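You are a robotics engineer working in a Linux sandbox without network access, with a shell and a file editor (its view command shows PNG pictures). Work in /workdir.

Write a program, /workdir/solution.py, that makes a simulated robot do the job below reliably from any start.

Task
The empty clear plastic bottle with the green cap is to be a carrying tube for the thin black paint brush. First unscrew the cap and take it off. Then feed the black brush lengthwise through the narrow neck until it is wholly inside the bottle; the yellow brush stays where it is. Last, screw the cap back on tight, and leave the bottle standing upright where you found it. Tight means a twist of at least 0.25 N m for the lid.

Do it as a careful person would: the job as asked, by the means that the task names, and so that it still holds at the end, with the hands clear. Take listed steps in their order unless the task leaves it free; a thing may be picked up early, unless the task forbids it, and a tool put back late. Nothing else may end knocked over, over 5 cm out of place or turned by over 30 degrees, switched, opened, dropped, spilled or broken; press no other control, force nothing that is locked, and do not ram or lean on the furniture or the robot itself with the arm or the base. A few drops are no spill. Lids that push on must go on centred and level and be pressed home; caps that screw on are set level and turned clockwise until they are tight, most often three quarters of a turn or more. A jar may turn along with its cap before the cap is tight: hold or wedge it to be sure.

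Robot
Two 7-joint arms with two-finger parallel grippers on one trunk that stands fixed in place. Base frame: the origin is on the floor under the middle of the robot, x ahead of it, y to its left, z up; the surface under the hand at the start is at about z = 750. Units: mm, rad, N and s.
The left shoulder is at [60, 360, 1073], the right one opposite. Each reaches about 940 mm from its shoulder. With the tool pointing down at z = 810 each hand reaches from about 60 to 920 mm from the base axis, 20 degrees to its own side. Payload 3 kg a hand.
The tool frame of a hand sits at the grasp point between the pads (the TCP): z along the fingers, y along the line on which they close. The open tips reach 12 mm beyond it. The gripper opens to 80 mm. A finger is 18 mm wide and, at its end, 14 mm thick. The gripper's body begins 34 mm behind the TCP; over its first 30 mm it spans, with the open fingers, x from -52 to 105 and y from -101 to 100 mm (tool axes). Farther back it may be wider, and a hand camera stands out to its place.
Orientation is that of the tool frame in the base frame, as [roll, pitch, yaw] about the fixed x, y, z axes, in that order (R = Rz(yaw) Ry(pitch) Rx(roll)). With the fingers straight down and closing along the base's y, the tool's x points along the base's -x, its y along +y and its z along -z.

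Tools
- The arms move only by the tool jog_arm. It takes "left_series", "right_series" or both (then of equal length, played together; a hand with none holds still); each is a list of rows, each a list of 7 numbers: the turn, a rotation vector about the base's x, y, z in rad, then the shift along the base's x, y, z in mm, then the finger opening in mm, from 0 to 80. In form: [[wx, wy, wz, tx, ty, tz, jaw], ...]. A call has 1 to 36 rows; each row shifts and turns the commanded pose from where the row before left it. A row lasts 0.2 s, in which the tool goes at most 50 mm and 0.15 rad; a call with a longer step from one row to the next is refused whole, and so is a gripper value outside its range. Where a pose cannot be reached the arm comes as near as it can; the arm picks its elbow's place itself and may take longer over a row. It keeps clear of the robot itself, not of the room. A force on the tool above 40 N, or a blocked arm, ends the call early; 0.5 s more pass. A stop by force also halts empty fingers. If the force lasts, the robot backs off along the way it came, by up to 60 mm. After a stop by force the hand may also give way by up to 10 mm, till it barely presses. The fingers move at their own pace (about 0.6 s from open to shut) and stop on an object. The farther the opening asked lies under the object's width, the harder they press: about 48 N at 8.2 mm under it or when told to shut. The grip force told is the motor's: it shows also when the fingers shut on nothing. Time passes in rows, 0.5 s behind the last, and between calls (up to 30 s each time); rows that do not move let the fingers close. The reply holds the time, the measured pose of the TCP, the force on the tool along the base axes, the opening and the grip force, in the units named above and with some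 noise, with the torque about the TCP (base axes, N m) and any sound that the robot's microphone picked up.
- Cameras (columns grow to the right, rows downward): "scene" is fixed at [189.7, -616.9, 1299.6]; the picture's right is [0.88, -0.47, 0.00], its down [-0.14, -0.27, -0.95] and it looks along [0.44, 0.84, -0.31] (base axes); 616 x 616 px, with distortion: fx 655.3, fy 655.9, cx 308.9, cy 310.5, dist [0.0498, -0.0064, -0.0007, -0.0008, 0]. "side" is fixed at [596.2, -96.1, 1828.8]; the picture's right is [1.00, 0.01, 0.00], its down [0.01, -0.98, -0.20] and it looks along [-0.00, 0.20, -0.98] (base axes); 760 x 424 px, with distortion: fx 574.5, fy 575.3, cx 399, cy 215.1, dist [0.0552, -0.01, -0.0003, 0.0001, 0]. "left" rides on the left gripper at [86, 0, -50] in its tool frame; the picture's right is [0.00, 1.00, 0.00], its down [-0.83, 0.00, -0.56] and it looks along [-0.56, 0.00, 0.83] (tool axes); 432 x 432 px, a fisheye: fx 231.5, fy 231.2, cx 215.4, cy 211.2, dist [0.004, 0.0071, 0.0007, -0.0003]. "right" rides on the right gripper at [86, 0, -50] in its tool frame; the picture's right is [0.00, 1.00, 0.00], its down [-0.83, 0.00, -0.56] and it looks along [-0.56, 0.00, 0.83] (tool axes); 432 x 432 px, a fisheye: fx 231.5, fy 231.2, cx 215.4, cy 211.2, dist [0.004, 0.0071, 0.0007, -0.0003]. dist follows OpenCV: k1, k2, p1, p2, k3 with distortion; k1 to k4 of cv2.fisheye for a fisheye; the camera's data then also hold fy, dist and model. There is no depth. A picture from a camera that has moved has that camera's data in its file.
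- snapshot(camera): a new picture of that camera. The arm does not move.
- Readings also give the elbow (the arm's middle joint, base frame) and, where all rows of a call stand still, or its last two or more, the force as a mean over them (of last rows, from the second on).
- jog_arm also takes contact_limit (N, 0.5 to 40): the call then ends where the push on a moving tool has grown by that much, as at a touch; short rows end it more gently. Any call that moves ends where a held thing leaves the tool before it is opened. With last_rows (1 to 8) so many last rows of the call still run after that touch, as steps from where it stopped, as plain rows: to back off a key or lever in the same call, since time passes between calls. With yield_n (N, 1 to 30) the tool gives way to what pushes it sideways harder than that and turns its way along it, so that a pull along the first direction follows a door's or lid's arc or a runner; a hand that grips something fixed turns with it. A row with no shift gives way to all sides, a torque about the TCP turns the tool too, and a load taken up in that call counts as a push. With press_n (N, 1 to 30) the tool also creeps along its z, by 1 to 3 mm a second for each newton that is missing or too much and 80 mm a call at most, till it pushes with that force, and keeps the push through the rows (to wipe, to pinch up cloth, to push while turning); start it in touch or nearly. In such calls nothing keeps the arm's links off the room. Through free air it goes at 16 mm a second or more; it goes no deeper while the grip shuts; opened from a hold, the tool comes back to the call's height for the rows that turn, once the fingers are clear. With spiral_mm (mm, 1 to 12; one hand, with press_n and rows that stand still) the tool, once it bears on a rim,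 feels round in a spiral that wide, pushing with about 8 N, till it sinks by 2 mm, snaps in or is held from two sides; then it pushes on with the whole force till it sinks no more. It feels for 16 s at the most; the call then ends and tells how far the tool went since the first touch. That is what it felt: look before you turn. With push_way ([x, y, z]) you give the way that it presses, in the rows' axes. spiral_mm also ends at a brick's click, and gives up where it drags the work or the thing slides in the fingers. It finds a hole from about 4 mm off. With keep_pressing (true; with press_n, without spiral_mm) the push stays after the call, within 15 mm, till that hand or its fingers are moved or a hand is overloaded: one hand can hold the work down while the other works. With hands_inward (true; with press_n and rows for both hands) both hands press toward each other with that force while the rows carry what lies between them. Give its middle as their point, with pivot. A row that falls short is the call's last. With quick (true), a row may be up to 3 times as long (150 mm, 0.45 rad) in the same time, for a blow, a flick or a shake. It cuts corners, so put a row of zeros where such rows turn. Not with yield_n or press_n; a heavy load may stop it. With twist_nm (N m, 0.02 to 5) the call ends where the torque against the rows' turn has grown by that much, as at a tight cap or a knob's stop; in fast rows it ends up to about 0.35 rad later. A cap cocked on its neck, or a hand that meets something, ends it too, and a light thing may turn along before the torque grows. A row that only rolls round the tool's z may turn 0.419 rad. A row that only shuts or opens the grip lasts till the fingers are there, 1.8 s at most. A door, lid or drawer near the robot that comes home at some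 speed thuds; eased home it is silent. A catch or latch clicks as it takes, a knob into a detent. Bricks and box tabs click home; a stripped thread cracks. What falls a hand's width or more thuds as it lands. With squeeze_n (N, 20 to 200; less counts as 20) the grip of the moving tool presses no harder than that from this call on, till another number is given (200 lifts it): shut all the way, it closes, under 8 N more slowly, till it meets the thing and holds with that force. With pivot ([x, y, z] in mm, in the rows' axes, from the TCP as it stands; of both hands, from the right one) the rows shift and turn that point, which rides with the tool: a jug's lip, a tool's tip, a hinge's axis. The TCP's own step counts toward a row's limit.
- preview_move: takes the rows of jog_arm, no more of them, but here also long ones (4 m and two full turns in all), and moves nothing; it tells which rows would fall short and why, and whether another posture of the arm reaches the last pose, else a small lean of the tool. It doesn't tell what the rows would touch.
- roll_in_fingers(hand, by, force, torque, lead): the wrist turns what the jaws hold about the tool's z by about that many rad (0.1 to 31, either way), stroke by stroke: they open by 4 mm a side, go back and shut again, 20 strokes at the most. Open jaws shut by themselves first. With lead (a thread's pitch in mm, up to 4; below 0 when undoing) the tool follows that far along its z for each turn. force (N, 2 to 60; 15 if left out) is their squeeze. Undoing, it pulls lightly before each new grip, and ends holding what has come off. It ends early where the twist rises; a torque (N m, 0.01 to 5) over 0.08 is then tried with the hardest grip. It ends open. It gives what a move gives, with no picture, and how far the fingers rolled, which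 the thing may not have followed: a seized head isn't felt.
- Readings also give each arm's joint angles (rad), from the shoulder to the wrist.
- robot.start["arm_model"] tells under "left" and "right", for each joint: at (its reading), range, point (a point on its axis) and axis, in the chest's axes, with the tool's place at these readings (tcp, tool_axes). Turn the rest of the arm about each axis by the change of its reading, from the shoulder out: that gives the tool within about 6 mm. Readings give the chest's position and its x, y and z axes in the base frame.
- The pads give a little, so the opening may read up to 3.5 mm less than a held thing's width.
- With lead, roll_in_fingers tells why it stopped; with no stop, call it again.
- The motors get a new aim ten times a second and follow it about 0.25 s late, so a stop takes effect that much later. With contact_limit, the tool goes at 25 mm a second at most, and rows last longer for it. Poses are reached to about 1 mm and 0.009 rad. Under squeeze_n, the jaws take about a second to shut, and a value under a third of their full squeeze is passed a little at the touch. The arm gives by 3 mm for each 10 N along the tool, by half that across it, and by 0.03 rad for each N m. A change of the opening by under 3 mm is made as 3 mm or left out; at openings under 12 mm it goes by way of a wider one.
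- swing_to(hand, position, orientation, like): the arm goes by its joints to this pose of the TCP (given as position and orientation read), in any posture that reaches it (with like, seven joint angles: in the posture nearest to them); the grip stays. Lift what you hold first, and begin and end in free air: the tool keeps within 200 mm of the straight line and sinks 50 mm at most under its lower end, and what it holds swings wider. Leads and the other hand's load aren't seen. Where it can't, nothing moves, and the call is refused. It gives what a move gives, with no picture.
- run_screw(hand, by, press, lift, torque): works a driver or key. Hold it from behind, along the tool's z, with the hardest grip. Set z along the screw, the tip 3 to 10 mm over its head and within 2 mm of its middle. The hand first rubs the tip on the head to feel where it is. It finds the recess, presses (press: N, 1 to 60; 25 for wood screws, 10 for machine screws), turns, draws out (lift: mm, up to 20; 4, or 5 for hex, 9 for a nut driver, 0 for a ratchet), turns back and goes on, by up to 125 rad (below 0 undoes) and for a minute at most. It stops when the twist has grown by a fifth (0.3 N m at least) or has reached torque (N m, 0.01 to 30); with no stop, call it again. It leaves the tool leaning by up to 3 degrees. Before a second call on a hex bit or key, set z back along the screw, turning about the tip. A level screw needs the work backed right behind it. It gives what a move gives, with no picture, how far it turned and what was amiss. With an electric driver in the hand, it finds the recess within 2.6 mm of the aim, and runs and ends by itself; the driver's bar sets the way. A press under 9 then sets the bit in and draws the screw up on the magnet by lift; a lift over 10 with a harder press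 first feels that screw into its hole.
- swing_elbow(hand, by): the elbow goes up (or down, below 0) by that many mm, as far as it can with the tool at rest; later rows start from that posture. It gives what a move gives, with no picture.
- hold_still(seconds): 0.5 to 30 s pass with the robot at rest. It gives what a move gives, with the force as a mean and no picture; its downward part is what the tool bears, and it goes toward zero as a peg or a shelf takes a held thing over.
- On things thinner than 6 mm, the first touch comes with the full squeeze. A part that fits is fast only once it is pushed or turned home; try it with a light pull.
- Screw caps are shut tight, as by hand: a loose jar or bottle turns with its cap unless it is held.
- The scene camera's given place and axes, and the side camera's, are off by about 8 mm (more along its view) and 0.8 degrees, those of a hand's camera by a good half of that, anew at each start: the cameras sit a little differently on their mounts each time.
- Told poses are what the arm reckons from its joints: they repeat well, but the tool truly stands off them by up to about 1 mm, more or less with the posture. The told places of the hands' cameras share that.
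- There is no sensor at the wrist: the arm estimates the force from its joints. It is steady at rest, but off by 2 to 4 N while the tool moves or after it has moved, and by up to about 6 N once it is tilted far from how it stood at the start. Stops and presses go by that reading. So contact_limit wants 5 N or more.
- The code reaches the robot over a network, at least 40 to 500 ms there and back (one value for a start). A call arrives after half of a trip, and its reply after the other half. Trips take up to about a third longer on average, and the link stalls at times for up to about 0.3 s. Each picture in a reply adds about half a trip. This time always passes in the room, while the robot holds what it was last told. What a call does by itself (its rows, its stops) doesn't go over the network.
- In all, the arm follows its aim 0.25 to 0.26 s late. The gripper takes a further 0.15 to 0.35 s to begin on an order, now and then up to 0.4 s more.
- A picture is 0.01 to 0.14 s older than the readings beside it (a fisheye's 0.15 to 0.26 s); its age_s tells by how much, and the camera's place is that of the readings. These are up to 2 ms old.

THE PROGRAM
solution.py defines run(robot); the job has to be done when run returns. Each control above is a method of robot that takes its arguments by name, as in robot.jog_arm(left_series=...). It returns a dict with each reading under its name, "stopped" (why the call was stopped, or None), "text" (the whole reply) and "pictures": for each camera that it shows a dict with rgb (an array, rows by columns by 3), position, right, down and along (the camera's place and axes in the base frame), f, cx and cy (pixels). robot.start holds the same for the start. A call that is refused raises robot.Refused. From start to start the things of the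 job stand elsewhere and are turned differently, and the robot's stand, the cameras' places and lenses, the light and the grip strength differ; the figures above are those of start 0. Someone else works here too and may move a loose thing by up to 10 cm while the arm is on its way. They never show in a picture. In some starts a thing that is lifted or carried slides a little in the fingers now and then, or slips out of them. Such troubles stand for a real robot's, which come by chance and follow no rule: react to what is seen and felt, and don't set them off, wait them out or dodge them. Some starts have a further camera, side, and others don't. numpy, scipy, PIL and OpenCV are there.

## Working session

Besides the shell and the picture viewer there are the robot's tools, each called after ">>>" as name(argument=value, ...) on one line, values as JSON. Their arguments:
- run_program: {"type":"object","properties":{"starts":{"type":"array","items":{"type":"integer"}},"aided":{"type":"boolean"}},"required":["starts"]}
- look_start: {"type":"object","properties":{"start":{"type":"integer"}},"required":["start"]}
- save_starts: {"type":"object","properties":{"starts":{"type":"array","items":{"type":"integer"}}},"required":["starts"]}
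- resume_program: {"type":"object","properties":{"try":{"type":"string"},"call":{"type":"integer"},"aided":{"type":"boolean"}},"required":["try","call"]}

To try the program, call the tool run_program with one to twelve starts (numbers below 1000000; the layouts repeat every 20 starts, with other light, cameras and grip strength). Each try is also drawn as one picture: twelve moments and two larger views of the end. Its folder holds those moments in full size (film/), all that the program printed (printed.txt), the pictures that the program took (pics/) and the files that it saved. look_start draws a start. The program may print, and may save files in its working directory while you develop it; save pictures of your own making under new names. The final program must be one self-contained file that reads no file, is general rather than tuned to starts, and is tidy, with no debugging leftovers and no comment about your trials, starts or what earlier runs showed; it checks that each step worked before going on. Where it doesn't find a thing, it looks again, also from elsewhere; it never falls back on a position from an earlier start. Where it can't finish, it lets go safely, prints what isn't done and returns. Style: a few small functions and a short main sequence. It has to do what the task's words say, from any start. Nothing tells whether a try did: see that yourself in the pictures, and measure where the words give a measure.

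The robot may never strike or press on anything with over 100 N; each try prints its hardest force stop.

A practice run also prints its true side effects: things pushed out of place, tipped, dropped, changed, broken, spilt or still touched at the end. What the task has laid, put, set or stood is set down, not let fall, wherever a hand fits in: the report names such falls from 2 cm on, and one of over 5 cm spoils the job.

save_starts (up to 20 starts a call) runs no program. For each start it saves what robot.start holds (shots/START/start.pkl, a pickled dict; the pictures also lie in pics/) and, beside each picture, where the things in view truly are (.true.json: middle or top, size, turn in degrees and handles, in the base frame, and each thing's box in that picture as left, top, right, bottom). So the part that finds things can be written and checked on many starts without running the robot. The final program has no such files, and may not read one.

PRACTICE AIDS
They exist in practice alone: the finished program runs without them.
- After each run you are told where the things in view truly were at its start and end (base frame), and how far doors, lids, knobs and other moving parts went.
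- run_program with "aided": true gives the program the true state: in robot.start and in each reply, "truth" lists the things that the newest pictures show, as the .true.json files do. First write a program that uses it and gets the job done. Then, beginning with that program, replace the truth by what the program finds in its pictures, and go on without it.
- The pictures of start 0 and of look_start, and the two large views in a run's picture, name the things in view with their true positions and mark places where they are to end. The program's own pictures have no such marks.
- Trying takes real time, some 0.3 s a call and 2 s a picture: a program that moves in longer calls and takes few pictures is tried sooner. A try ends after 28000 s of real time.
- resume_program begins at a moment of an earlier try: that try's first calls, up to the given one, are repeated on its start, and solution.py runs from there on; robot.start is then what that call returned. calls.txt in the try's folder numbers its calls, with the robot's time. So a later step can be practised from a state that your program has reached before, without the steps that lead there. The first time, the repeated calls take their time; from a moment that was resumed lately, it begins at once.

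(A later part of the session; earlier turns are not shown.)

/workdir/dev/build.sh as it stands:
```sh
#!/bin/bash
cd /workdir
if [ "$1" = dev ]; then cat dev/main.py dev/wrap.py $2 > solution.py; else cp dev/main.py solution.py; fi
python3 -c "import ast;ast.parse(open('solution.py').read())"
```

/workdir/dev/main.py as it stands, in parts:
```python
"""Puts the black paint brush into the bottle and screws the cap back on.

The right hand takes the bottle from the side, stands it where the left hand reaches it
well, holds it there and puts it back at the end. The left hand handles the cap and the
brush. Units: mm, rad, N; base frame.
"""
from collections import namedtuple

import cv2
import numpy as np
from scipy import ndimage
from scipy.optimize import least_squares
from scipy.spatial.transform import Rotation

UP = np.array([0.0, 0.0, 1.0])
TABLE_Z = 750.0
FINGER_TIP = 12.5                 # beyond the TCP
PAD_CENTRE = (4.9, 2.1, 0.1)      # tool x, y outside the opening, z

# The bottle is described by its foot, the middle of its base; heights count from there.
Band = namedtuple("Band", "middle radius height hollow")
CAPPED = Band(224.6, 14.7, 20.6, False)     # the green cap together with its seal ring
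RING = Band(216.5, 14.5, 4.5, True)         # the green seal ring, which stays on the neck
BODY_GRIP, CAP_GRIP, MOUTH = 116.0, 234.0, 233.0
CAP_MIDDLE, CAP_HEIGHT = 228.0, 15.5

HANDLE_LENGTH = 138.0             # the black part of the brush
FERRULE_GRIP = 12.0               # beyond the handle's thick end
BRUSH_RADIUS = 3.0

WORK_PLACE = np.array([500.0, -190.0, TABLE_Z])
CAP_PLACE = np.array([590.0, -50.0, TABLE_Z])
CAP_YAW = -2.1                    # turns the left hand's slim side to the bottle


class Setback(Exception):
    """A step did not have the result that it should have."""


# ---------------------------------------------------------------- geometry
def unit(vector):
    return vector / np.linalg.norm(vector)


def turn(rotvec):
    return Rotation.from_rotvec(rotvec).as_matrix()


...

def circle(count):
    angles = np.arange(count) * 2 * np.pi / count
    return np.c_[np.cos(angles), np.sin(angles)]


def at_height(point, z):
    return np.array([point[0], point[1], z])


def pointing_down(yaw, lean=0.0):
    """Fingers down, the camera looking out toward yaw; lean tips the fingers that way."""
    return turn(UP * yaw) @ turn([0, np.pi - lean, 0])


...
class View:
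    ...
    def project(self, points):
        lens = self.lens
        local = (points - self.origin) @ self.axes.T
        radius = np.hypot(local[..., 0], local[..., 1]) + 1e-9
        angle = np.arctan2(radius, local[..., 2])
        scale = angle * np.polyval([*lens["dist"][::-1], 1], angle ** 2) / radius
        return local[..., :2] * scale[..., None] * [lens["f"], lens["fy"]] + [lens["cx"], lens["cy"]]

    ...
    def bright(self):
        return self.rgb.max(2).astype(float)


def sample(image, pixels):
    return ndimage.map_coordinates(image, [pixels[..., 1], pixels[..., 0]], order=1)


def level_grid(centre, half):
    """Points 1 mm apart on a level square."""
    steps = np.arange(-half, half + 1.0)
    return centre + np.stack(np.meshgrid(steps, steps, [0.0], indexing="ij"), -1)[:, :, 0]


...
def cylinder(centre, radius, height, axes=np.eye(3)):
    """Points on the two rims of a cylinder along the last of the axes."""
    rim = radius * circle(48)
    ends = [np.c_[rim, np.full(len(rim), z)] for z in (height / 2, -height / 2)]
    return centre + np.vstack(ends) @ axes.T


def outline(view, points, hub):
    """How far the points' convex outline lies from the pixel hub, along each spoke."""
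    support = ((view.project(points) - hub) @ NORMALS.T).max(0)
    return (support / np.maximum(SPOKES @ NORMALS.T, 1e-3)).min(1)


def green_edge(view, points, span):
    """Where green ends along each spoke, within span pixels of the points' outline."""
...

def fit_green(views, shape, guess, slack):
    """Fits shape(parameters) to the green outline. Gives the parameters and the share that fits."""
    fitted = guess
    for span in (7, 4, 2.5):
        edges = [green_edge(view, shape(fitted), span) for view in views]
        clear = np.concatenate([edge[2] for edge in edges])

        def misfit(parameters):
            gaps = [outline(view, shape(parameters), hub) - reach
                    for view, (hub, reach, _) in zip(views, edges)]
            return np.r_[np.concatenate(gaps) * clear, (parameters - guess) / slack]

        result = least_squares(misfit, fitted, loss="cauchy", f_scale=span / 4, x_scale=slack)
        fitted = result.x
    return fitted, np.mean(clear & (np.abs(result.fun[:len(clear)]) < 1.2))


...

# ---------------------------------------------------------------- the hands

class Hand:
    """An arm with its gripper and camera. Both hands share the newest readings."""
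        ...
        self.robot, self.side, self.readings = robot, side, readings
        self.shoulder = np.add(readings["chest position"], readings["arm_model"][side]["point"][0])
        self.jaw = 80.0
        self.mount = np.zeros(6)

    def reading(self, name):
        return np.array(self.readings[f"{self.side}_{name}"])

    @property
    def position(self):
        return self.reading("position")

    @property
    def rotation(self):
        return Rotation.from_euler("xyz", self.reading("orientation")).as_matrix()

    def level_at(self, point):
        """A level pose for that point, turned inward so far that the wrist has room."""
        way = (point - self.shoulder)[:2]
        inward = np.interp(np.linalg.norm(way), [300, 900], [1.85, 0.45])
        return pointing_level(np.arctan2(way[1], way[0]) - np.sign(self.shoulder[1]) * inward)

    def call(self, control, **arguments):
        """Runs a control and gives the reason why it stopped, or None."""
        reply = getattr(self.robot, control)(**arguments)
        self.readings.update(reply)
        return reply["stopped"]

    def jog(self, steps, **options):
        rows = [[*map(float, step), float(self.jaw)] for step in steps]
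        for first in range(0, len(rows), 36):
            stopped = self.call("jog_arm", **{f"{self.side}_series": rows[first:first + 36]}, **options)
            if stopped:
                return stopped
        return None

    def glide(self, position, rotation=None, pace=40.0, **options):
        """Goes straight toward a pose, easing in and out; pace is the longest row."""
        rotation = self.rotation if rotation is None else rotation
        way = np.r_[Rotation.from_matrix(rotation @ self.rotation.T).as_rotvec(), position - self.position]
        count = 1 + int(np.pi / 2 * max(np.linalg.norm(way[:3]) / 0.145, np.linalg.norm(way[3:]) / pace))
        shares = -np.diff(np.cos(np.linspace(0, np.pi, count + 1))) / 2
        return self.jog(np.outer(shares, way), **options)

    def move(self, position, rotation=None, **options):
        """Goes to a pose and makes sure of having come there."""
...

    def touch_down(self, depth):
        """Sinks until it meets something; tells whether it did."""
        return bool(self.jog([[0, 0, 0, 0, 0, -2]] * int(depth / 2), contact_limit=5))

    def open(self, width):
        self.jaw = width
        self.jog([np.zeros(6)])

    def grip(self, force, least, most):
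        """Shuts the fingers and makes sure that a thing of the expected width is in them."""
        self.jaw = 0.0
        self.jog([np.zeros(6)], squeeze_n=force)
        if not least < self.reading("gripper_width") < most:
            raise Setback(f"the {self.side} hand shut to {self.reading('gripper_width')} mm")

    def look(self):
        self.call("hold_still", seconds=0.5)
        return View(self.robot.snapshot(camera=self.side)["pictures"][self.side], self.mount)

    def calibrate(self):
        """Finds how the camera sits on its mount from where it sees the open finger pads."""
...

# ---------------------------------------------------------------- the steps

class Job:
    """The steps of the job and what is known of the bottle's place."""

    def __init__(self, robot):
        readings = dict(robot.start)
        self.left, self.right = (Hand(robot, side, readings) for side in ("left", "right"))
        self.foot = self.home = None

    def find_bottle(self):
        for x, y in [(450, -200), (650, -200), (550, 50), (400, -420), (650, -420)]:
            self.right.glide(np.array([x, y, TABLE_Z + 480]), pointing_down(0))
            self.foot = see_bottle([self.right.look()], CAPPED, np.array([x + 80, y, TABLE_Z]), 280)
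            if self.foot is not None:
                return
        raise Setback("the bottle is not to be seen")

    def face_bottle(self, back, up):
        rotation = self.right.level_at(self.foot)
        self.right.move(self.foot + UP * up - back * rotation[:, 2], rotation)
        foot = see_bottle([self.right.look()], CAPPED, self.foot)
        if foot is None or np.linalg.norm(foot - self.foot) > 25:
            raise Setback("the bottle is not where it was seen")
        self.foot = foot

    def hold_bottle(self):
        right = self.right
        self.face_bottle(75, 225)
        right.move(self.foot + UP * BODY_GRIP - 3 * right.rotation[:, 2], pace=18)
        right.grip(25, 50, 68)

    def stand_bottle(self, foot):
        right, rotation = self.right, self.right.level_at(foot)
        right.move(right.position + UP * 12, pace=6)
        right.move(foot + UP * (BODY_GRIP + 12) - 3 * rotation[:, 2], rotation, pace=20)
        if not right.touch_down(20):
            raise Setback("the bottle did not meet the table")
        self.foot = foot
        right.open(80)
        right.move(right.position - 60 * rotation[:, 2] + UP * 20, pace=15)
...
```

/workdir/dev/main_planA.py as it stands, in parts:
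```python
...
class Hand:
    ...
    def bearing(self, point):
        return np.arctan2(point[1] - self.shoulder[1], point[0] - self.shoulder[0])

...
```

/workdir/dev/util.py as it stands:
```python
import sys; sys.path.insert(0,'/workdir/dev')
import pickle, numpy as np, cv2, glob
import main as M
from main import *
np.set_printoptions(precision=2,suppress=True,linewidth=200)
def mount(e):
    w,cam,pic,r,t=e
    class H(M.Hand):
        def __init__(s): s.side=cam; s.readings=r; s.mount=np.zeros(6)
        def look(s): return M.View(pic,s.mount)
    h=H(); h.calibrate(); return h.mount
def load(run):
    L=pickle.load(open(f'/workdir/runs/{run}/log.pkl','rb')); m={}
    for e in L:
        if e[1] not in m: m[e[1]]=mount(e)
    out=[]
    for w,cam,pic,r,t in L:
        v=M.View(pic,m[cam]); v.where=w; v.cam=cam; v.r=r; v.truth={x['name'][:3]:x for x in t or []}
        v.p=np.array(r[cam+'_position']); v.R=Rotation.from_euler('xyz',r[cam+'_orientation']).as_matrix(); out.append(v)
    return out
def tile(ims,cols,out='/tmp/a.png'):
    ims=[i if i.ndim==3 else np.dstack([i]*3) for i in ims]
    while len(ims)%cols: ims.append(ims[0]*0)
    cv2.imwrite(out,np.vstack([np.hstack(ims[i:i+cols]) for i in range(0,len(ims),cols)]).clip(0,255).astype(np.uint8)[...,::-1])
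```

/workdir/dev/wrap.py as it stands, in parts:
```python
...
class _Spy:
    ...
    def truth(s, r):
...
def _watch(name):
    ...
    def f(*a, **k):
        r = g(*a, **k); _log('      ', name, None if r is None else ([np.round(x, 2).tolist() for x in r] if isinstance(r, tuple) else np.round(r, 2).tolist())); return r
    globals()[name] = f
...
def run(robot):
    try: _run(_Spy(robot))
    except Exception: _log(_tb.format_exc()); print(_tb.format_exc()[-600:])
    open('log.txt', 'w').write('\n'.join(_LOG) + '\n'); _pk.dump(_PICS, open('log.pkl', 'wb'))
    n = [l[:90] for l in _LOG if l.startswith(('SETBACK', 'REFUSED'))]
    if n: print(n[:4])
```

View /tmp/a.png

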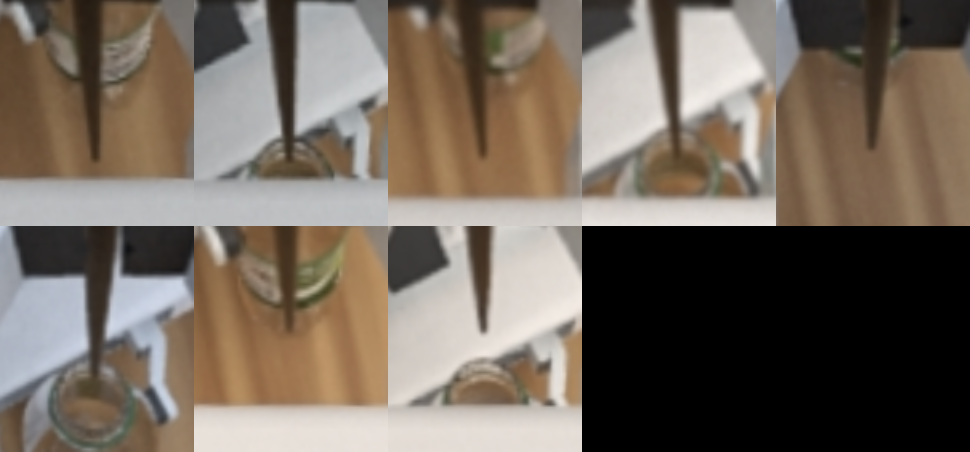

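```bash
cd /workdir && cp dev/main.py dev/main_B0.py && python3 - <<'EOF'
s=open('dev/main_B0.py').read()
geo=s[s.index('class Setback'):s.index('def fit_green')]
hands=s[s.index('# ---------------------------------------------------------------- the hands'):s.index('# ---------------------------------------------------------------- the steps')]
head='''"""Puts the black paint brush into the bottle and screws the cap back on.

The right hand takes the bottle from the side, stands it where the left hand reaches it
well, holds it there and puts it back at the end. The left hand handles the cap and the
brush. Units: mm, rad, N; base frame.
"""
from collections import namedtuple

import cv2
import numpy as np
from scipy import ndimage
from scipy.optimize import least_squares
from scipy.spatial.transform import Rotation

UP = np.array([0.0, 0.0, 1.0])
TABLE_Z = 750.0
FINGER_TIP = 12.5                 # beyond the TCP
PAD_CENTRE = (4.9, 2.1, 0.1)      # tool x, y outside the opening, z

# The bottle is described by its foot, the middle of its base; heights count from there.
Band = namedtuple("Band", "middle radius height hollow")
CAPPED = Band(224.6, 15.1, 20.3, False)     # the green cap together with its seal ring
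RING = Band(216.5, 15.5, 0.0, True)         # the green seal ring, which stays on the neck
CAP = Band(7.5, 15.0, 14.7, False)          # the cap alone, on the table
WAIST, MOUTH, TIGHT_CAP = 87.0, 233.0, 228.0
CAP_GRIP = 6.3                    # the cap's middle lies so far beyond the TCP

HANDLE_LENGTH = 138.0             # the black part of the brush
FERRULE_GRIP = 12.0               # beyond the handle's thick end
BRUSH_RADIUS = 3.0

WORK_PLACE = np.array([500.0, -190.0, TABLE_Z])
CAP_PLACE = np.array([590.0, -50.0, TABLE_Z])
BRUSH_PLACE = np.array([480.0, 180.0, TABLE_Z])
CAP_YAW = -2.1                    # turns the left hand's slim side to the bottle
CLEAR_Z = TABLE_Z + 280           # a hand pointing down passes over the bottle


'''
see='''def fit_green(views, shape, guess, slack, spans=(7, 4, 2.5)):
    """Fits shape(parameters) to the green outline. Gives the parameters and the share that fits."""
    fitted = guess
    for span in spans:
        edges = [green_edge(view, shape(fitted), span) for view in views]
        clear = np.concatenate([edge[2] for edge in edges])

        def misfit(parameters):
            gaps = [outline(view, shape(parameters), hub) - reach
                    for view, (hub, reach, _) in zip(views, edges)]
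            return np.r_[np.concatenate(gaps) * clear, (parameters - guess) / slack]

        result = least_squares(misfit, fitted, loss="cauchy", f_scale=span / 4, x_scale=slack)
        fitted = result.x
    return fitted, np.mean(clear & (np.abs(result.fun[:len(clear)]) < 1.6))


def spot_band(views, band, foot, half):
    """The foot, within half of the given one, at which the views best show the band."""
    grid = level_grid(foot + UP * band.middle, half + 30)
    radius = np.linalg.norm(level_grid(np.zeros(3), 30), axis=2)
    inside = (radius < band.radius + 1) & (radius > (band.radius - 4 if band.hollow else -1))
    outside = (radius > band.radius + (4 if band.hollow else 10)) & (radius < 30)
    if band.hollow:
        outside |= radius < band.radius - 7
    kernel = inside / inside.sum() - outside / outside.sum()
    green = sum(sample(np.clip(view.green(), 0, 40), view.project(grid)) for view in views)
    score = cv2.filter2D(green, -1, kernel)[30:-30, 30:-30]
    return grid[30:-30, 30:-30].reshape(-1, 3)[score.argmax()] - UP * band.middle


def see_band(views, band, foot, half=130, z_slack=0.02):
    """The foot under the green band as the views show it, or None."""
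    def shape(place):
        return cylinder(place + UP * band.middle, band.radius, band.height)

    guess = spot_band(views, band, foot, half)
    found, share = fit_green(views, shape, guess, np.array([10, 10, z_slack]))
    return found if share > 0.55 else None


def see_capped(views, foot):
    """Whether anything green covers the bottle's mouth."""
    top = level_grid(foot + UP * (MOUTH + 3), 8)
    return np.median([sample(view.green(), view.project(top)) for view in views]) > 12


def see_held_cap(view, position, rotation):
    """The middle of the cap in the fingers and how it leans in them, or None."""
    def shape(pose):
        return cylinder(position + rotation @ pose[:3], CAP.radius, CAP.height, rotation @ turn([*pose[3:], 0]))

    pose, share = fit_green([view], shape, np.array([0, 0, CAP_GRIP, 0, 0]),
                            np.array([1, 1, 8, 0.1, 0.1]), spans=(12, 6, 3))
    return (pose[:3], np.linalg.norm(pose[3:])) if share > 0.4 else None


def see_brush(view, centre, half):
    """The thin and the thick end of the black handle on the table near centre, or None."""
    grid = level_grid(centre, half)
    light = sample(view.bright(), view.project(grid))
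    labels, _ = ndimage.label(light < 0.62 * ndimage.grey_closing(light, size=15) - 8, np.ones((3, 3)))
    for label in np.flatnonzero(np.bincount(labels.ravel()) > 250)[1:]:
        points = grid[labels == label]
        middle = points.mean(0)
        way, across = np.linalg.svd(points - middle, full_matrices=False)[2][:2]
        along = (points - middle) @ way
        if abs(np.ptp(along) - HANDLE_LENGTH) < 14 and np.std((points - middle) @ across) < 3:
            thin, thick = sorted([along.min(), along.max()], key=abs, reverse=True)
            return middle + thin * way, middle + thick * way
    return None


def see_brush_tip(view, position, rotation):
    """The free end of the held brush in the tool frame, or None."""
    y, z = np.meshgrid(np.arange(-25, 25.1, 0.5), np.arange(60, 0, -0.5))
    grid = np.stack([np.full_like(y, -HANDLE_LENGTH - FERRULE_GRIP + 3), y, z], -1)
    light = sample(view.bright(), view.project(position + grid @ rotation.T))
    labels, _ = ndimage.label(light < 0.72 * ndimage.grey_closing(light, size=(1, 25)), np.ones((3, 3)))
    for label, (rows, columns) in enumerate(ndimage.find_objects(labels), 1):
        points = grid[labels == label]
        if points[0, 2] > 42 and np.ptp(points[:, 2]) > 12 and abs(points[:, 1].mean()) < 7:
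            return points[-3:].mean(0)
    return None


def see_inside(view, empty, foot):
    """How much of a dark upright line in the bottle the view shows and the view empty does not."""
    across = unit(np.cross(foot - view.origin, UP))
    y, z = np.meshgrid(np.arange(-30, 30.1, 0.5), np.arange(190, 100, -0.5))
    pixels = view.project(foot + y[..., None] * across + z[..., None] * UP)
    change = np.log(sample(view.bright() + 10, pixels) / sample(empty.bright() + 10, pixels))
    ridge = ndimage.grey_closing(change, size=(1, 25)) - change
    return np.mean(ridge.max(1) > 0.3)


'''
steps='''# ---------------------------------------------------------------- the steps

class Job:
    """The steps of the job and what is known of the bottle."""

    def __init__(self, robot):
        readings = dict(robot.start)
        self.left, self.right = (Hand(robot, side, readings) for side in ("left", "right"))
        self.foot = self.home = self.tight_z = self.empty = None
        self.band = CAPPED

    def get_ready(self):
        for hand, y in ((self.left, 300), (self.right, -200)):
            hand.move(np.array([450, y, TABLE_Z + 480]), pointing_down(0))
            hand.calibrate()

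    # The bottle, in the right hand.

    def find_bottle(self):
        for x, y in [(450, -200), (650, -200), (550, 50), (400, -420), (650, -420)]:
            self.right.glide(np.array([x, y, TABLE_Z + 480]), pointing_down(0))
            self.foot = see_band([self.right.look()], self.band, np.array([x + 80, y, TABLE_Z]), 280)
            if self.foot is not None:
                return
        raise Setback("the bottle is not to be seen")

    def face_bottle(self, back, up):
        """Looks at the bottle from where the right hand comes in, and follows it if it has moved."""
        for _ in range(3):
            rotation, expected = self.right.level_at(self.foot), self.foot
            self.right.move(expected + UP * up - back * rotation[:, 2], rotation)
            self.foot = see_band([self.right.look()], self.band, at_height(expected, TABLE_Z))
            if self.foot is None:
                break
            if np.linalg.norm(self.foot - expected) < 15:
                return
        raise Setback("the bottle is not where it was seen")

    def take_bottle(self):
        right = self.right
        if self.foot is None:
            self.park_left()
            right.rise(TABLE_Z + 400)
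            self.find_bottle()
        self.face_bottle(130, 360)
        self.face_bottle(85, 255)
        right.move(self.foot + UP * WAIST - 3 * right.rotation[:, 2], pace=18)
        right.grip(25, 50, 66)
        if self.home is None:
            self.home = self.foot

    def release_bottle(self):
        right = self.right
        right.open(80)
        right.move(right.position - 60 * right.rotation[:, 2] + UP * 20, pace=15)

    def stand_bottle(self, place):
        """Stands the bottle there and keeps hold of it."""
        right, rotation = self.right, self.right.level_at(place)
        if not right.holding:
            self.take_bottle()
        if np.linalg.norm(self.foot - place) < 15:
            return
        try:
            right.move(right.position + UP * 12, pace=6)
            right.move(place + UP * (WAIST + 12) - 3 * rotation[:, 2], rotation, pace=20)
            right.touch_down(24)
            self.foot = place
        except Setback:
            self.foot = at_height(right.position, TABLE_Z)
            right.glide(self.foot + UP * WAIST, contact_limit=5)
            self.release_bottle()
            raise

    def return_bottle(self):
        self.park_left()
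        self.stand_bottle(self.home)
        self.release_bottle()
        self.face_bottle(130, 300)
        if np.linalg.norm(self.foot - self.home) > 20:
            raise Setback("the bottle does not stand where it was found")

    def park_left(self):
        self.left.travel(np.array([450, 300, TABLE_Z + 450]), pointing_down(0))

    def look_at_neck(self):
        """Has the bottle held at the work place and measures its neck. Tells whether the cap is on."""
        left, views = self.left, []
        self.stand_bottle(WORK_PLACE)
        left.jaw = 80.0
        for yaw in (CAP_YAW + 1.8, CAP_YAW):
            left.travel(at_height(self.foot, CLEAR_Z), pointing_down(yaw))
            views.append(left.look())
        self.band = CAPPED if see_capped(views, self.foot) else RING
        foot = see_band(views, self.band, self.foot, 25, z_slack=5)
        if foot is None or np.linalg.norm((foot - self.right.position - 3 * self.right.rotation[:, 2])[:2]) > 6:
            self.park_left()
            self.release_bottle()
            raise Setback("the bottle does not stand upright in the fingers")
        self.foot = foot
        return self.band is CAPPED

    # The cap, in the left hand.

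    def unscrew_cap(self):
        left, grip = self.left, self.foot + UP * (TIGHT_CAP + CAP_GRIP)
        left.jaw = 50.0
        left.move(grip + UP * 20)
        left.move(grip, pace=8)
        left.grip(40, 27, 34)
        stopped = left.call("roll_in_fingers", hand="left", by=-25, force=30, lead=-3)
        if "come off" not in (stopped or "") or left.glide(left.position + UP * 20, contact_limit=10):
            left.open(50)
            raise Setback(f"the cap does not come off: {stopped}")

    def set_cap_down(self):
        left = self.left
        left.travel(CAP_PLACE + UP * 34, pointing_down(CAP_YAW))
        left.touch_down(26)
        left.open(50)

    def take_cap_off(self):
        if self.left.holding:
            self.set_cap_down()
        if self.look_at_neck():
            self.tight_z = self.tight_z or self.foot[2]
            self.unscrew_cap()
            self.set_cap_down()
            if self.look_at_neck():
                raise Setback("the cap is still on the bottle")

    def pick_cap(self):
        left = self.left
        left.jaw = 80.0
        left.travel(at_height(CAP_PLACE, CLEAR_Z), pointing_down(CAP_YAW))
        place = see_band([left.look()], CAP, CAP_PLACE, 110)
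        if place is None:
            raise Setback("the cap is not to be seen")
        left.travel(place + UP * 60, pointing_down(CAP_YAW))
        place = see_band([left.look()], CAP, place, 40)
        if place is None:
            raise Setback("the cap is not where it was seen")
        left.jaw = 50.0
        left.move(place + UP * (CAP.middle + CAP_GRIP + 0.7), pace=15)
        left.grip(40, 27, 34)

    def held_cap(self):
        """Where the middle of the cap is, from the TCP."""
        left = self.left
        seen = see_held_cap(left.look(), left.position, left.rotation)
        if seen is None or seen[0][2] > CAP_GRIP + 6.5 or seen[1] > 0.08:
            self.set_cap_down()
            raise Setback("the cap does not sit well in the fingers")
        return left.rotation @ seen[0]

    def seat_cap(self):
        left, tight = self.left, self.foot + UP * TIGHT_CAP
        left.travel(tight + UP * 36, pointing_down(CAP_YAW))
        left.move(tight + UP * 17 - self.held_cap(), pace=8)
        left.touch_down(22)
        if (left.position + self.held_cap())[2] > tight[2] + 7.5:
            left.jog([np.zeros(6)] * 3, press_n=8, spiral_mm=5)
            if (left.position + self.held_cap())[2] > tight[2] + 7.5:
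                raise Setback("the cap does not go onto the neck")

    def put_cap_on(self):
        left = self.left
        if not left.holding:
            if self.look_at_neck():
                self.unscrew_cap()
            else:
                self.pick_cap()
        self.seat_cap()
        stopped = left.call("roll_in_fingers", hand="left", by=15, force=30, lead=3, torque=0.45)
        left.open(60)
        if "torque asked" not in (stopped or ""):
            raise Setback(f"the cap did not get tight: {stopped}")
        if not self.look_at_neck() or self.foot[2] > self.tight_z + 2:
            raise Setback("the cap is not all the way down")

    # The brush, in the left hand.

    def find_brush(self):
        left = self.left
        for x, y in [(480, 170), (650, 170), (480, -50)]:
            left.travel(np.array([x, y, TABLE_Z + 320]), pointing_down(0))
            ends = see_brush(left.look(), np.array([x + 20, y, TABLE_Z + BRUSH_RADIUS]), 300)
            if ends:
                return ends
        raise Setback("the black brush is not to be seen")

    def pick_brush(self):
        """Takes the brush by its ferrule, the handle pointing away from the camera."""
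        left = self.left
        left.jaw = 80.0
        thin, thick = self.find_brush()
        for _ in range(3):
            expected = thick
            left.travel(at_height(thick, TABLE_Z + 90), pointing_down(bearing(thin - thick)))
            ends = see_brush(left.look(), (thin + thick) / 2, 200)
            if not ends:
                raise Setback("the black brush is not where it was seen")
            thin, thick = ends
            if np.linalg.norm(thick - expected) < 15:
                break
        left.jaw = 26.0
        grip = thick + unit(thick - thin) * FERRULE_GRIP
        left.move(at_height(grip, TABLE_Z + FINGER_TIP + 10), pointing_down(bearing(thin - thick), 0.05), pace=25)
        left.touch_down(18)
        left.grip(30, 2, 9)
        left.move(left.position + UP * 40, pace=15)

    def lay_brush_down(self):
        left = self.left
        left.travel(BRUSH_PLACE + UP * 230, pointing_down(0.2))
        left.move(BRUSH_PLACE + UP * 65, pointing_down(-np.pi / 2))
        left.touch_down(60)
        left.open(26)

    def aim_brush(self):
        """Hangs the brush plumb over the mouth. Gives its tip in the tool frame."""
        left, tip = self.left, np.array([-HANDLE_LENGTH - FERRULE_GRIP + 3, 0, 17])
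        for _ in range(4):
            rotation = left.level_at(self.foot) @ turn([0, -np.arctan2(tip[2] - 10, -tip[0]), 0])
            left.move(self.foot + UP * (MOUTH + 55) - rotation @ tip, rotation)
            expected, tip = tip, see_brush_tip(left.look(), left.position, left.rotation)
            if tip is None:
                break
            if np.linalg.norm(tip - expected) < 4:
                return tip
        self.lay_brush_down()
        raise Setback("the brush does not hang well in the fingers")

    def feed_brush(self):
        left, right = self.left, self.right
        if not left.holding:
            if self.empty is not None and see_inside(right.look(), self.empty, self.foot) > 0.3:
                return
            self.pick_brush()
            left.move(BRUSH_PLACE + UP * 230, pointing_down(0.2))
            left.move(left.position, left.level_at(self.foot))
        left.rise(self.foot[2] + MOUTH + 200)
        tip = self.aim_brush()
        self.empty = right.look()
        left.move(self.foot + UP * (MOUTH + 10) - left.rotation @ tip, pace=20)
        stopped = left.glide(at_height(left.position, self.foot[2] + MOUTH + 15), pace=8, contact_limit=6)
        if stopped or see_inside(right.look(), self.empty, self.foot) < 0.3:
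            raise Setback("the brush did not go through the neck")
        left.open(16)
        left.move(left.position + UP * 60 - 100 * left.rotation[:, 2])
        if see_inside(right.look(), self.empty, self.foot) < 0.3:
            raise Setback("the brush is not in the bottle")

    # Setbacks.

    def attempt(self, step, tries=5):
        """Runs a step, and again after a setback. Tells whether it is done."""
        for _ in range(tries):
            try:
                step()
                return True
            except (Setback, self.left.robot.Refused) as reason:
                print(f"{step.__name__}: {reason}")
                self.left.call("hold_still", seconds=1)
        return False

    def let_go(self):
        if self.left.holding:
            self.set_cap_down() if self.left.reading("gripper_width") > 12 else self.lay_brush_down()
        self.park_left()
        if self.right.holding:
            self.return_bottle()


def run(robot):
    job = Job(robot)
    steps = [job.get_ready, job.take_cap_off, job.feed_brush, job.put_cap_on, job.return_bottle]
    while steps and job.attempt(steps[0]):
        steps.pop(0)
    if steps:
        job.attempt(job.let_go, tries=2)
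        print("Not done:", ", ".join(step.__name__ for step in steps))
'''
geo=geo.replace('''def circle(count):''','''def bearing(vector):
    return np.arctan2(vector[1], vector[0])


def circle(count):''')
hands=hands.replace('''    def level_at(self, point):''','''    @property
    def holding(self):
        return self.jaw == 0 and self.reading("gripper_width") > 2

    def level_at(self, point):''').replace("np.arctan2(way[1], way[0]) - np.sign","bearing(way) - np.sign")
hands=hands.replace('''    def touch_down(self, depth):
        """Sinks until it meets something; tells whether it did."""
        return bool(self.jog([[0, 0, 0, 0, 0, -2]] * int(depth / 2), contact_limit=5))
''','''    def rise(self, z):
        if self.position[2] < z - 3:
            self.move(at_height(self.position, z))

    def travel(self, position, rotation):
        """Goes to a pose by a way that passes over the bottle."""
        if np.linalg.norm((position - self.position)[:2]) > 15:
            self.rise(CLEAR_Z)
            self.move(at_height(position, max(position[2], CLEAR_Z)), rotation)
        self.move(position, rotation)

    def touch_down(self, depth):
        """Sinks until it meets something, and eases off."""
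        stopped = self.jog([[0, 0, 0, 0, 0, -2]] * int(depth / 2), contact_limit=5)
        if "force" not in (stopped or ""):
            raise Setback(f"the {self.side} hand felt no touch: {stopped}")
        self.jog([[0, 0, 0, 0, 0, 0.7]])
''')
hands=hands.replace('''        if not least < self.reading("gripper_width") < most:
            raise Setback(f"the {self.side} hand shut to {self.reading('gripper_width')} mm")''','''        width = self.reading("gripper_width")
        if not least < width < most:
            self.open(80)
            raise Setback(f"the {self.side} hand shut to {width} mm")''')
open('dev/main.py','w').write(head+geo+see+hands+steps)
EOF
python3 - <<'EOF'
import re
p='/workdir/dev/wrap.py'; s=open(p).read()
s=s.replace("None if r is None else ([np.round(x, 2).tolist() for x in r] if isinstance(r, tuple) else np.round(r, 2).tolist())","None if r is None else ([np.round(x, 2).tolist() for x in r] if isinstance(r, tuple) else np.round(np.array(r, float), 2).tolist())")
s=s.replace("""    n = [l[:90] for l in _LOG if l.startswith(('SETBACK', 'REFUSED'))]
    if n: print(n[:4])
""","")
open(p,'w').write(s)
EOF
dev/build.sh dev; cat > /tmp/t2.py <<'EOF'
import sys; sys.path.insert(0,'/workdir/dev')
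from util import *
for s in (0,4,7,11,14):
    V=load(f'009_start{s}')
    for i,v in enumerate(V):
        if v.where=='feed_brush' and v.cam=='left' and i in(16,18):
            t=(np.array(v.truth['bla']['centre'])-v.p)@v.R
            print(s,i,see_brush_tip(v,v.p,v.R),t)
        if v.cam=='left' and 29<v.r['left_gripper_width']<32:
            t=(np.array(v.truth['lid']['centre'])-v.p)@v.R
            print('   cap',s,i,see_held_cap(v,v.p,v.R),t)
    R=[v for v in V if v.where=='feed_brush' and v.cam=='right']
    if len(R)>1:
        c=np.array(R[0].truth['sod']['centre'],float); c[2]=751
        print('inside',see_inside(R[1],R[0],c),R[1].truth['bla']['centre'])
EOF
python3 /tmp/t2.py
```

```text
   cap 0 8 (array([ 4.75, -0.01,  6.9 ]), np.float64(0.2855048070046543)) [ 0.19 -0.26  6.2 ]
   cap 0 9 (array([0.42, 0.03, 6.82]), np.float64(0.01729691573796351)) [ 0.28 -0.26  5.3 ]
   cap 0 10 (array([ 0.25, -0.  ,  6.58]), np.float64(0.02200841050653458)) [0.28 0.41 5.9 ]
0 16 [-147.    -0.5   10. ] [-56.3   -0.1   11.19]
0 18 [-147.      0.      9.67] [-56.9    0.65  10.54]
   cap 0 28 (array([-0.06, -0.16,  8.01]), np.float64(0.017268712392436398)) [-0.7  -0.06  7.3 ]
   cap 0 29 (array([ 0.32, -0.13,  7.96]), np.float64(0.01328812869505512)) [-0.44 -0.21  7.1 ]
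   cap 0 30 (array([ 0.44, -0.09,  7.74]), np.float64(0.01614635193630463)) [-0.29  0.04  6.5 ]
inside 0.8666666666666667 [504.0, -186.0, 844.0]
   cap 4 8 (array([4.44, 0.74, 6.78]), np.float64(0.3094249447372534)) [1.09 0.29 5.4 ]
   cap 4 9 (array([1.28, 0.03, 6.53]), np.float64(0.013412500006273021)) [0.52 0.06 6.  ]
   cap 4 10 (array([1.95, 0.37, 5.88]), np.float64(0.034787742362477475)) [ 1.6  -0.21  6.1 ]
4 16 [-147.     -0.33   11.83] [-58.1   -0.11   9.86]
4 18 [-147.     -0.33   11.33] [-58.2   -0.26  10.42]
   cap 4 28 (array([0.07, 0.48, 7.33]), np.float64(0.02834968446968444)) [ 1.44 -0.15  6.5 ]
   cap 4 29 (array([1.49, 0.41, 6.06]), np.float64(0.013498735050148437)) [1.83 0.31 6.2 ]
   cap 4 30 (array([1.62, 0.61, 5.84]), np.float64(0.010970805826894916)) [ 0.9  -0.07  5.9 ]
inside 0.8055555555555556 [503.0, -181.0, 844.0]
   cap 7 8 (array([4.67, 0.11, 6.76]), np.float64(0.25445554758909356)) [-0.17 -0.28  6.2 ]
   cap 7 9 (array([1.26, 0.46, 5.96]), np.float64(0.0048221946111177165)) [0.37 0.58 6.2 ]
   cap 7 10 (array([0.01, 0.83, 6.48]), np.float64(0.021405630304405635)) [-0.03 -0.66  7.  ]
7 16 None [-59.3    0.69  12.22]
7 18 [-147.     0.    10.5] [-59.4    0.7   11.71]
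   cap 7 28 (array([0.12, 0.23, 6.06]), np.float64(0.005521083652307093)) [-0.26 -0.2   6.7 ]
   cap 7 29 (array([0.65, 0.66, 9.69]), np.float64(0.011902300466482413)) [-0.31  0.14 10.4 ]
   cap 7 30 (array([ 0.4 ,  0.34, 10.04]), np.float64(0.020995356970582194)) [-0.81 -0.48 10.5 ]
inside 0.7833333333333333 [494.0, -192.0, 844.0]
   cap 11 8 (array([ 3.72, -0.28,  7.5 ]), np.float64(0.32308914559981955)) [-0.06 -0.95  6.39]
   cap 11 9 (array([0.74, 0.2 , 6.91]), np.float64(0.008318399300479059)) [0.46 0.54 7.3 ]
   cap 11 10 (array([ 0.87, -0.52, 11.36]), np.float64(0.0164274148683189)) [-0.05 -0.58 12.  ]
   cap 11 29 (array([ 0.56, -1.18,  6.08]), np.float64(0.015614294118342253)) [ 0.35 -1.22  6.3 ]
   cap 11 30 (array([ 1.51, -0.51,  4.7 ]), np.float64(0.022208209521864655)) [ 0.05 -0.75  5.7 ]
   cap 11 31 (array([ 1.74, -0.81,  4.99]), np.float64(0.020970702489800607)) [-0.12 -0.65  5.7 ]
inside 0.7555555555555555 [510.0, -187.0, 844.0]
   cap 14 8 (array([5.8 , 0.6 , 6.74]), np.float64(0.3010101381747029)) [ 0.82 -0.34  5.9 ]
   cap 14 9 (array([1.74, 0.06, 6.61]), np.float64(0.009567040718216666)) [0.6  0.13 6.  ]
   cap 14 10 (array([1.14, 0.59, 9.8 ]), np.float64(0.04769150908539945)) [ 0.14 -0.2   9.3 ]
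14 16 [-147.     0.    36.5] [-57.65  -0.19  17.32]
14 18 [-147.    -0.5   27. ] [-57.71  -0.58  17.42]
   cap 14 28 (array([0.96, 0.65, 7.08]), np.float64(0.033967131821100296)) [ 0.73 -0.15  6.8 ]
   cap 14 29 (array([1.64, 0.59, 6.7 ]), np.float64(0.008818664990841702)) [-0.4  -0.33  6.4 ]
   cap 14 30 (array([0.82, 0.59, 7.49]), np.float64(0.07149099093342053)) [-0.08 -0.18  7.1 ]
inside 0.9222222222222223 [482.0, -244.0, 753.0]
```

```bash
cd /workdir && cat > /tmp/t3.py <<'EOF'
import sys; sys.path.insert(0,'/workdir/dev')
from util import *
ims=[]
for s in (7,14):
    V=load(f'009_start{s}')
    R=[v for v in V if v.where=='feed_brush' and v.cam=='right']
    a,b=R[0].bright(),R[1].bright()
    ims+= [R[0].rgb,R[1].rgb,128+200*np.log((b+10)/(a+10))]
tile(ims,3)
EOF
python3 /tmp/t3.py
```

```text
(no output)
```

View /tmp/a.png

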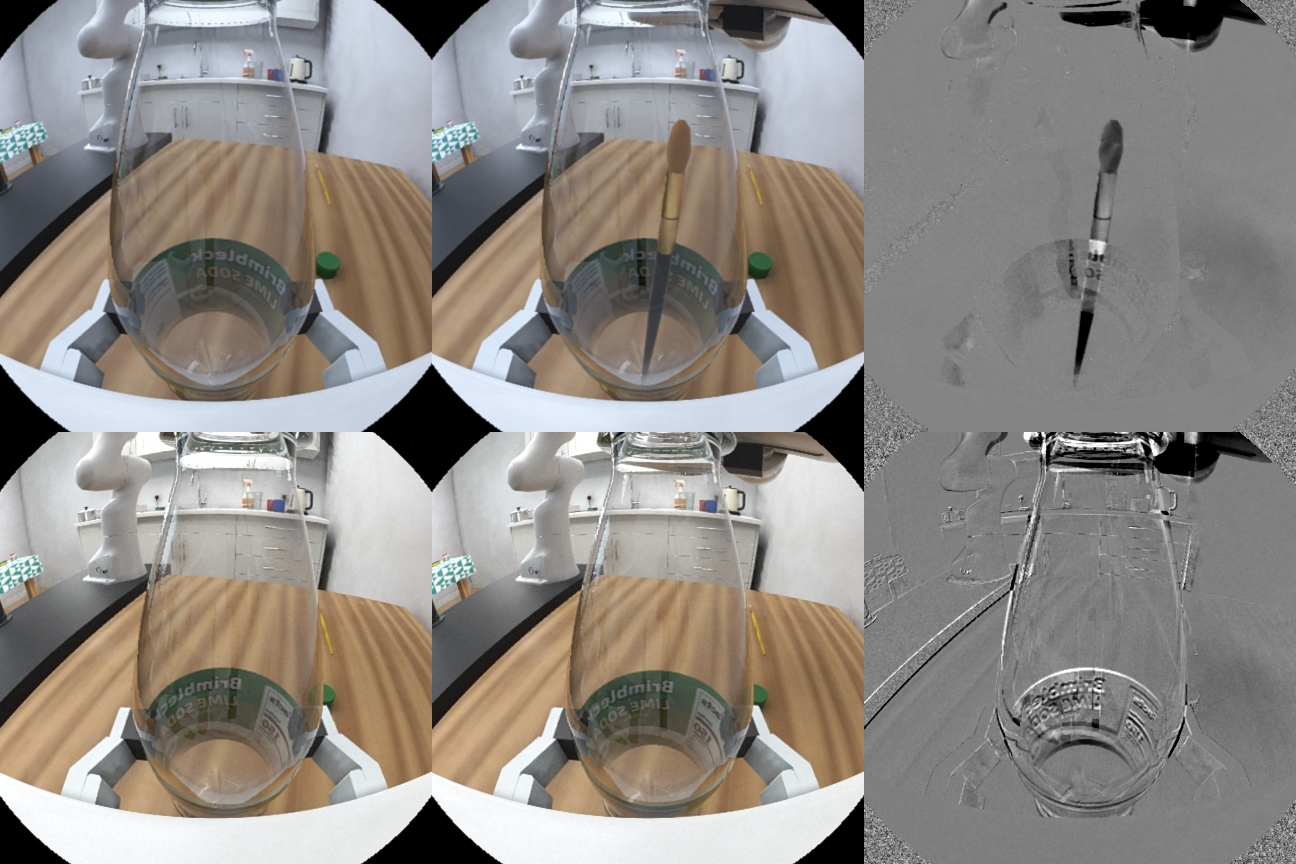

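```bash
cd /workdir && python3 - <<'EOF'
p='dev/main.py'; s=open(p).read()
s=s.replace('''        if seen is None or seen[0][2] > CAP_GRIP + 6.5 or seen[1] > 0.08:
            self.set_cap_down()
            raise Setback("the cap does not sit well in the fingers")
        return left.rotation @ seen[0]
''','''        if seen is None or seen[0][2] > CAP_GRIP + 6.5 or seen[1] > lean:
            self.set_cap_down()
            raise Setback("the cap does not sit well in the fingers")
        return left.rotation @ ((seen[0] - [0.6, 0, 0]) * [1, 0, 1])
''').replace("def held_cap(self):","def held_cap(self, lean=1.0):").replace("- self.held_cap(), pace=8)","- self.held_cap(0.08), pace=8)")
open(p,'w').write(s)
EOF
dev/build.sh dev
```

```text
(no output)
```

>>> run_program(starts=[20,21,22,23,27,29,34,39], aided=true)

```text
start 20: the program ran to its end; ended at 309 s after 125 calls; force stops 0; side effects: none; picture: runs/012_start20/film.png
truly, at the start (base frame, mm): soda bottle middle [782.0, -27.0, 866.0], turned -64.0 degrees; black paint brush middle [530.0, 200.0, 753.0], turned 180.0 degrees
truly, at the end (base frame, mm): soda bottle middle [782.0, -26.0, 866.0], turned -71.0 degrees; black paint brush middle [775.0, -25.0, 844.0], turned -54.0 degrees; lid middle [782.0, -26.0, 979.0], turned -148.0 degrees
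solution.py:246: RuntimeWarning: invalid value encountered in divide
  change = np.log(sample(view.bright() + 10, pixels) / sample(empty.bright() + 10, pixels))

start 21: the program ran to its end; ended at 273 s after 122 calls; force stops 0; side effects: none; picture: runs/012_start21/film.png
truly, at the start (base frame, mm): soda bottle middle [679.0, -210.0, 866.0], turned -180.0 degrees; black paint brush middle [480.0, 200.0, 753.0], turned 180.0 degrees; lid middle [679.0, -210.0, 978.0], turned -180.0 degrees
truly, at the end (base frame, mm): soda bottle middle [678.0, -211.0, 866.0], turned 179.0 degrees; black paint brush middle [682.0, -216.0, 844.0], turned -43.0 degrees; lid middle [678.0, -211.0, 979.0], turned 87.0 degrees

start 22: the program ran to its end; ended at 265 s after 131 calls; force stops 0; side effects: none; picture: runs/012_start22/film.png
truly, at the start (base frame, mm): soda bottle middle [408.0, -231.0, 866.0], turned -144.0 degrees; black paint brush middle [480.0, 100.0, 753.0], turned 180.0 degrees; lid middle [408.0, -231.0, 978.0], turned -144.0 degrees
truly, at the end (base frame, mm): soda bottle middle [403.0, -248.0, 866.0], turned -133.0 degrees; black paint brush middle [407.0, -255.0, 844.0], turned 11.0 degrees; lid middle [403.0, -248.0, 979.0], turned 138.0 degrees
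solution.py:246: RuntimeWarning: invalid value encountered in divide
  change = np.log(sample(view.bright() + 10, pixels) / sample(empty.bright() + 10, pixels))

start 23: the program ran to its end; ended at 260 s after 122 calls; force stops 0; side effects: none; picture: runs/012_start23/film.png
truly, at the start (base frame, mm): soda bottle middle [487.0, -243.0, 866.0], turned -89.0 degrees; black paint brush middle [530.0, 100.0, 753.0], turned -180.0 degrees; lid middle [487.0, -243.0, 978.0], turned -89.0 degrees
truly, at the end (base frame, mm): soda bottle middle [486.0, -243.0, 866.0], turned -93.0 degrees; black paint brush middle [492.0, -245.0, 844.0], turned -16.0 degrees; lid middle [486.0, -243.0, 979.0], turned 176.0 degrees
solution.py:246: RuntimeWarning: invalid value encountered in divide
  change = np.log(sample(view.bright() + 10, pixels) / sample(empty.bright() + 10, pixels))

start 27: the program ran to its end; ended at 289 s after 128 calls; force stops 0; side effects: none; picture: runs/012_start27/film.png
truly, at the start (base frame, mm): soda bottle middle [570.0, -54.0, 866.0], turned 154.0 degrees; black paint brush middle [480.0, 150.0, 753.0], turned -180.0 degrees; lid middle [570.0, -54.0, 978.0], turned 154.0 degrees
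truly, at the end (base frame, mm): soda bottle middle [559.0, -55.0, 866.0], turned 167.0 degrees; black paint brush middle [560.0, -49.0, 844.0], turned -5.0 degrees; lid middle [559.0, -55.0, 979.0], turned 79.0 degrees

start 29: the program ran to its end; ended at 319 s after 122 calls; force stops 0; side effects: none; picture: runs/012_start29/film.png
truly, at the start (base frame, mm): soda bottle middle [451.0, -34.0, 866.0], turned 62.0 degrees; black paint brush middle [480.0, 150.0, 753.0], turned -180.0 degrees; lid middle [451.0, -34.0, 978.0], turned 62.0 degrees
truly, at the end (base frame, mm): soda bottle middle [456.0, -28.0, 866.0], turned 56.0 degrees; black paint brush middle [459.0, -22.0, 844.0], turned -5.0 degrees; lid middle [456.0, -28.0, 979.0], turned -128.0 degrees

start 34: the program ran to its end; ended at 283 s after 125 calls; force stops 0; side effects: none; picture: runs/012_start34/film.png
truly, at the start (base frame, mm): soda bottle middle [462.0, -309.0, 866.0], turned -141.0 degrees; black paint brush middle [480.0, 100.0, 753.0], turned -180.0 degrees; lid middle [462.0, -309.0, 978.0], turned -141.0 degrees
truly, at the end (base frame, mm): soda bottle middle [460.0, -305.0, 866.0], turned -152.0 degrees; black paint brush middle [461.0, -311.0, 844.0], turned -27.0 degrees; lid middle [460.0, -305.0, 979.0], turned 114.0 degrees
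solution.py:246: RuntimeWarning: invalid value encountered in divide
  change = np.log(sample(view.bright() + 10, pixels) / sample(empty.bright() + 10, pixels))

start 39: the program ran to its end; ended at 263 s after 122 calls; force stops 0; side effects: none; picture: runs/012_start39/film.png
truly, at the start (base frame, mm): soda bottle middle [357.0, -121.0, 866.0], turned 154.0 degrees; black paint brush middle [480.0, 150.0, 753.0], turned -180.0 degrees; lid middle [357.0, -121.0, 978.0], turned 154.0 degrees
truly, at the end (base frame, mm): soda bottle middle [358.0, -122.0, 866.0], turned 150.0 degrees; black paint brush middle [359.0, -116.0, 844.0], turned 16.0 degrees; lid middle [358.0, -122.0, 979.0], turned 62.0 degrees
solution.py:246: RuntimeWarning: invalid value encountered in divide
  change = np.log(sample(view.bright() + 10, pixels) / sample(empty.bright() + 10, pixels))
```

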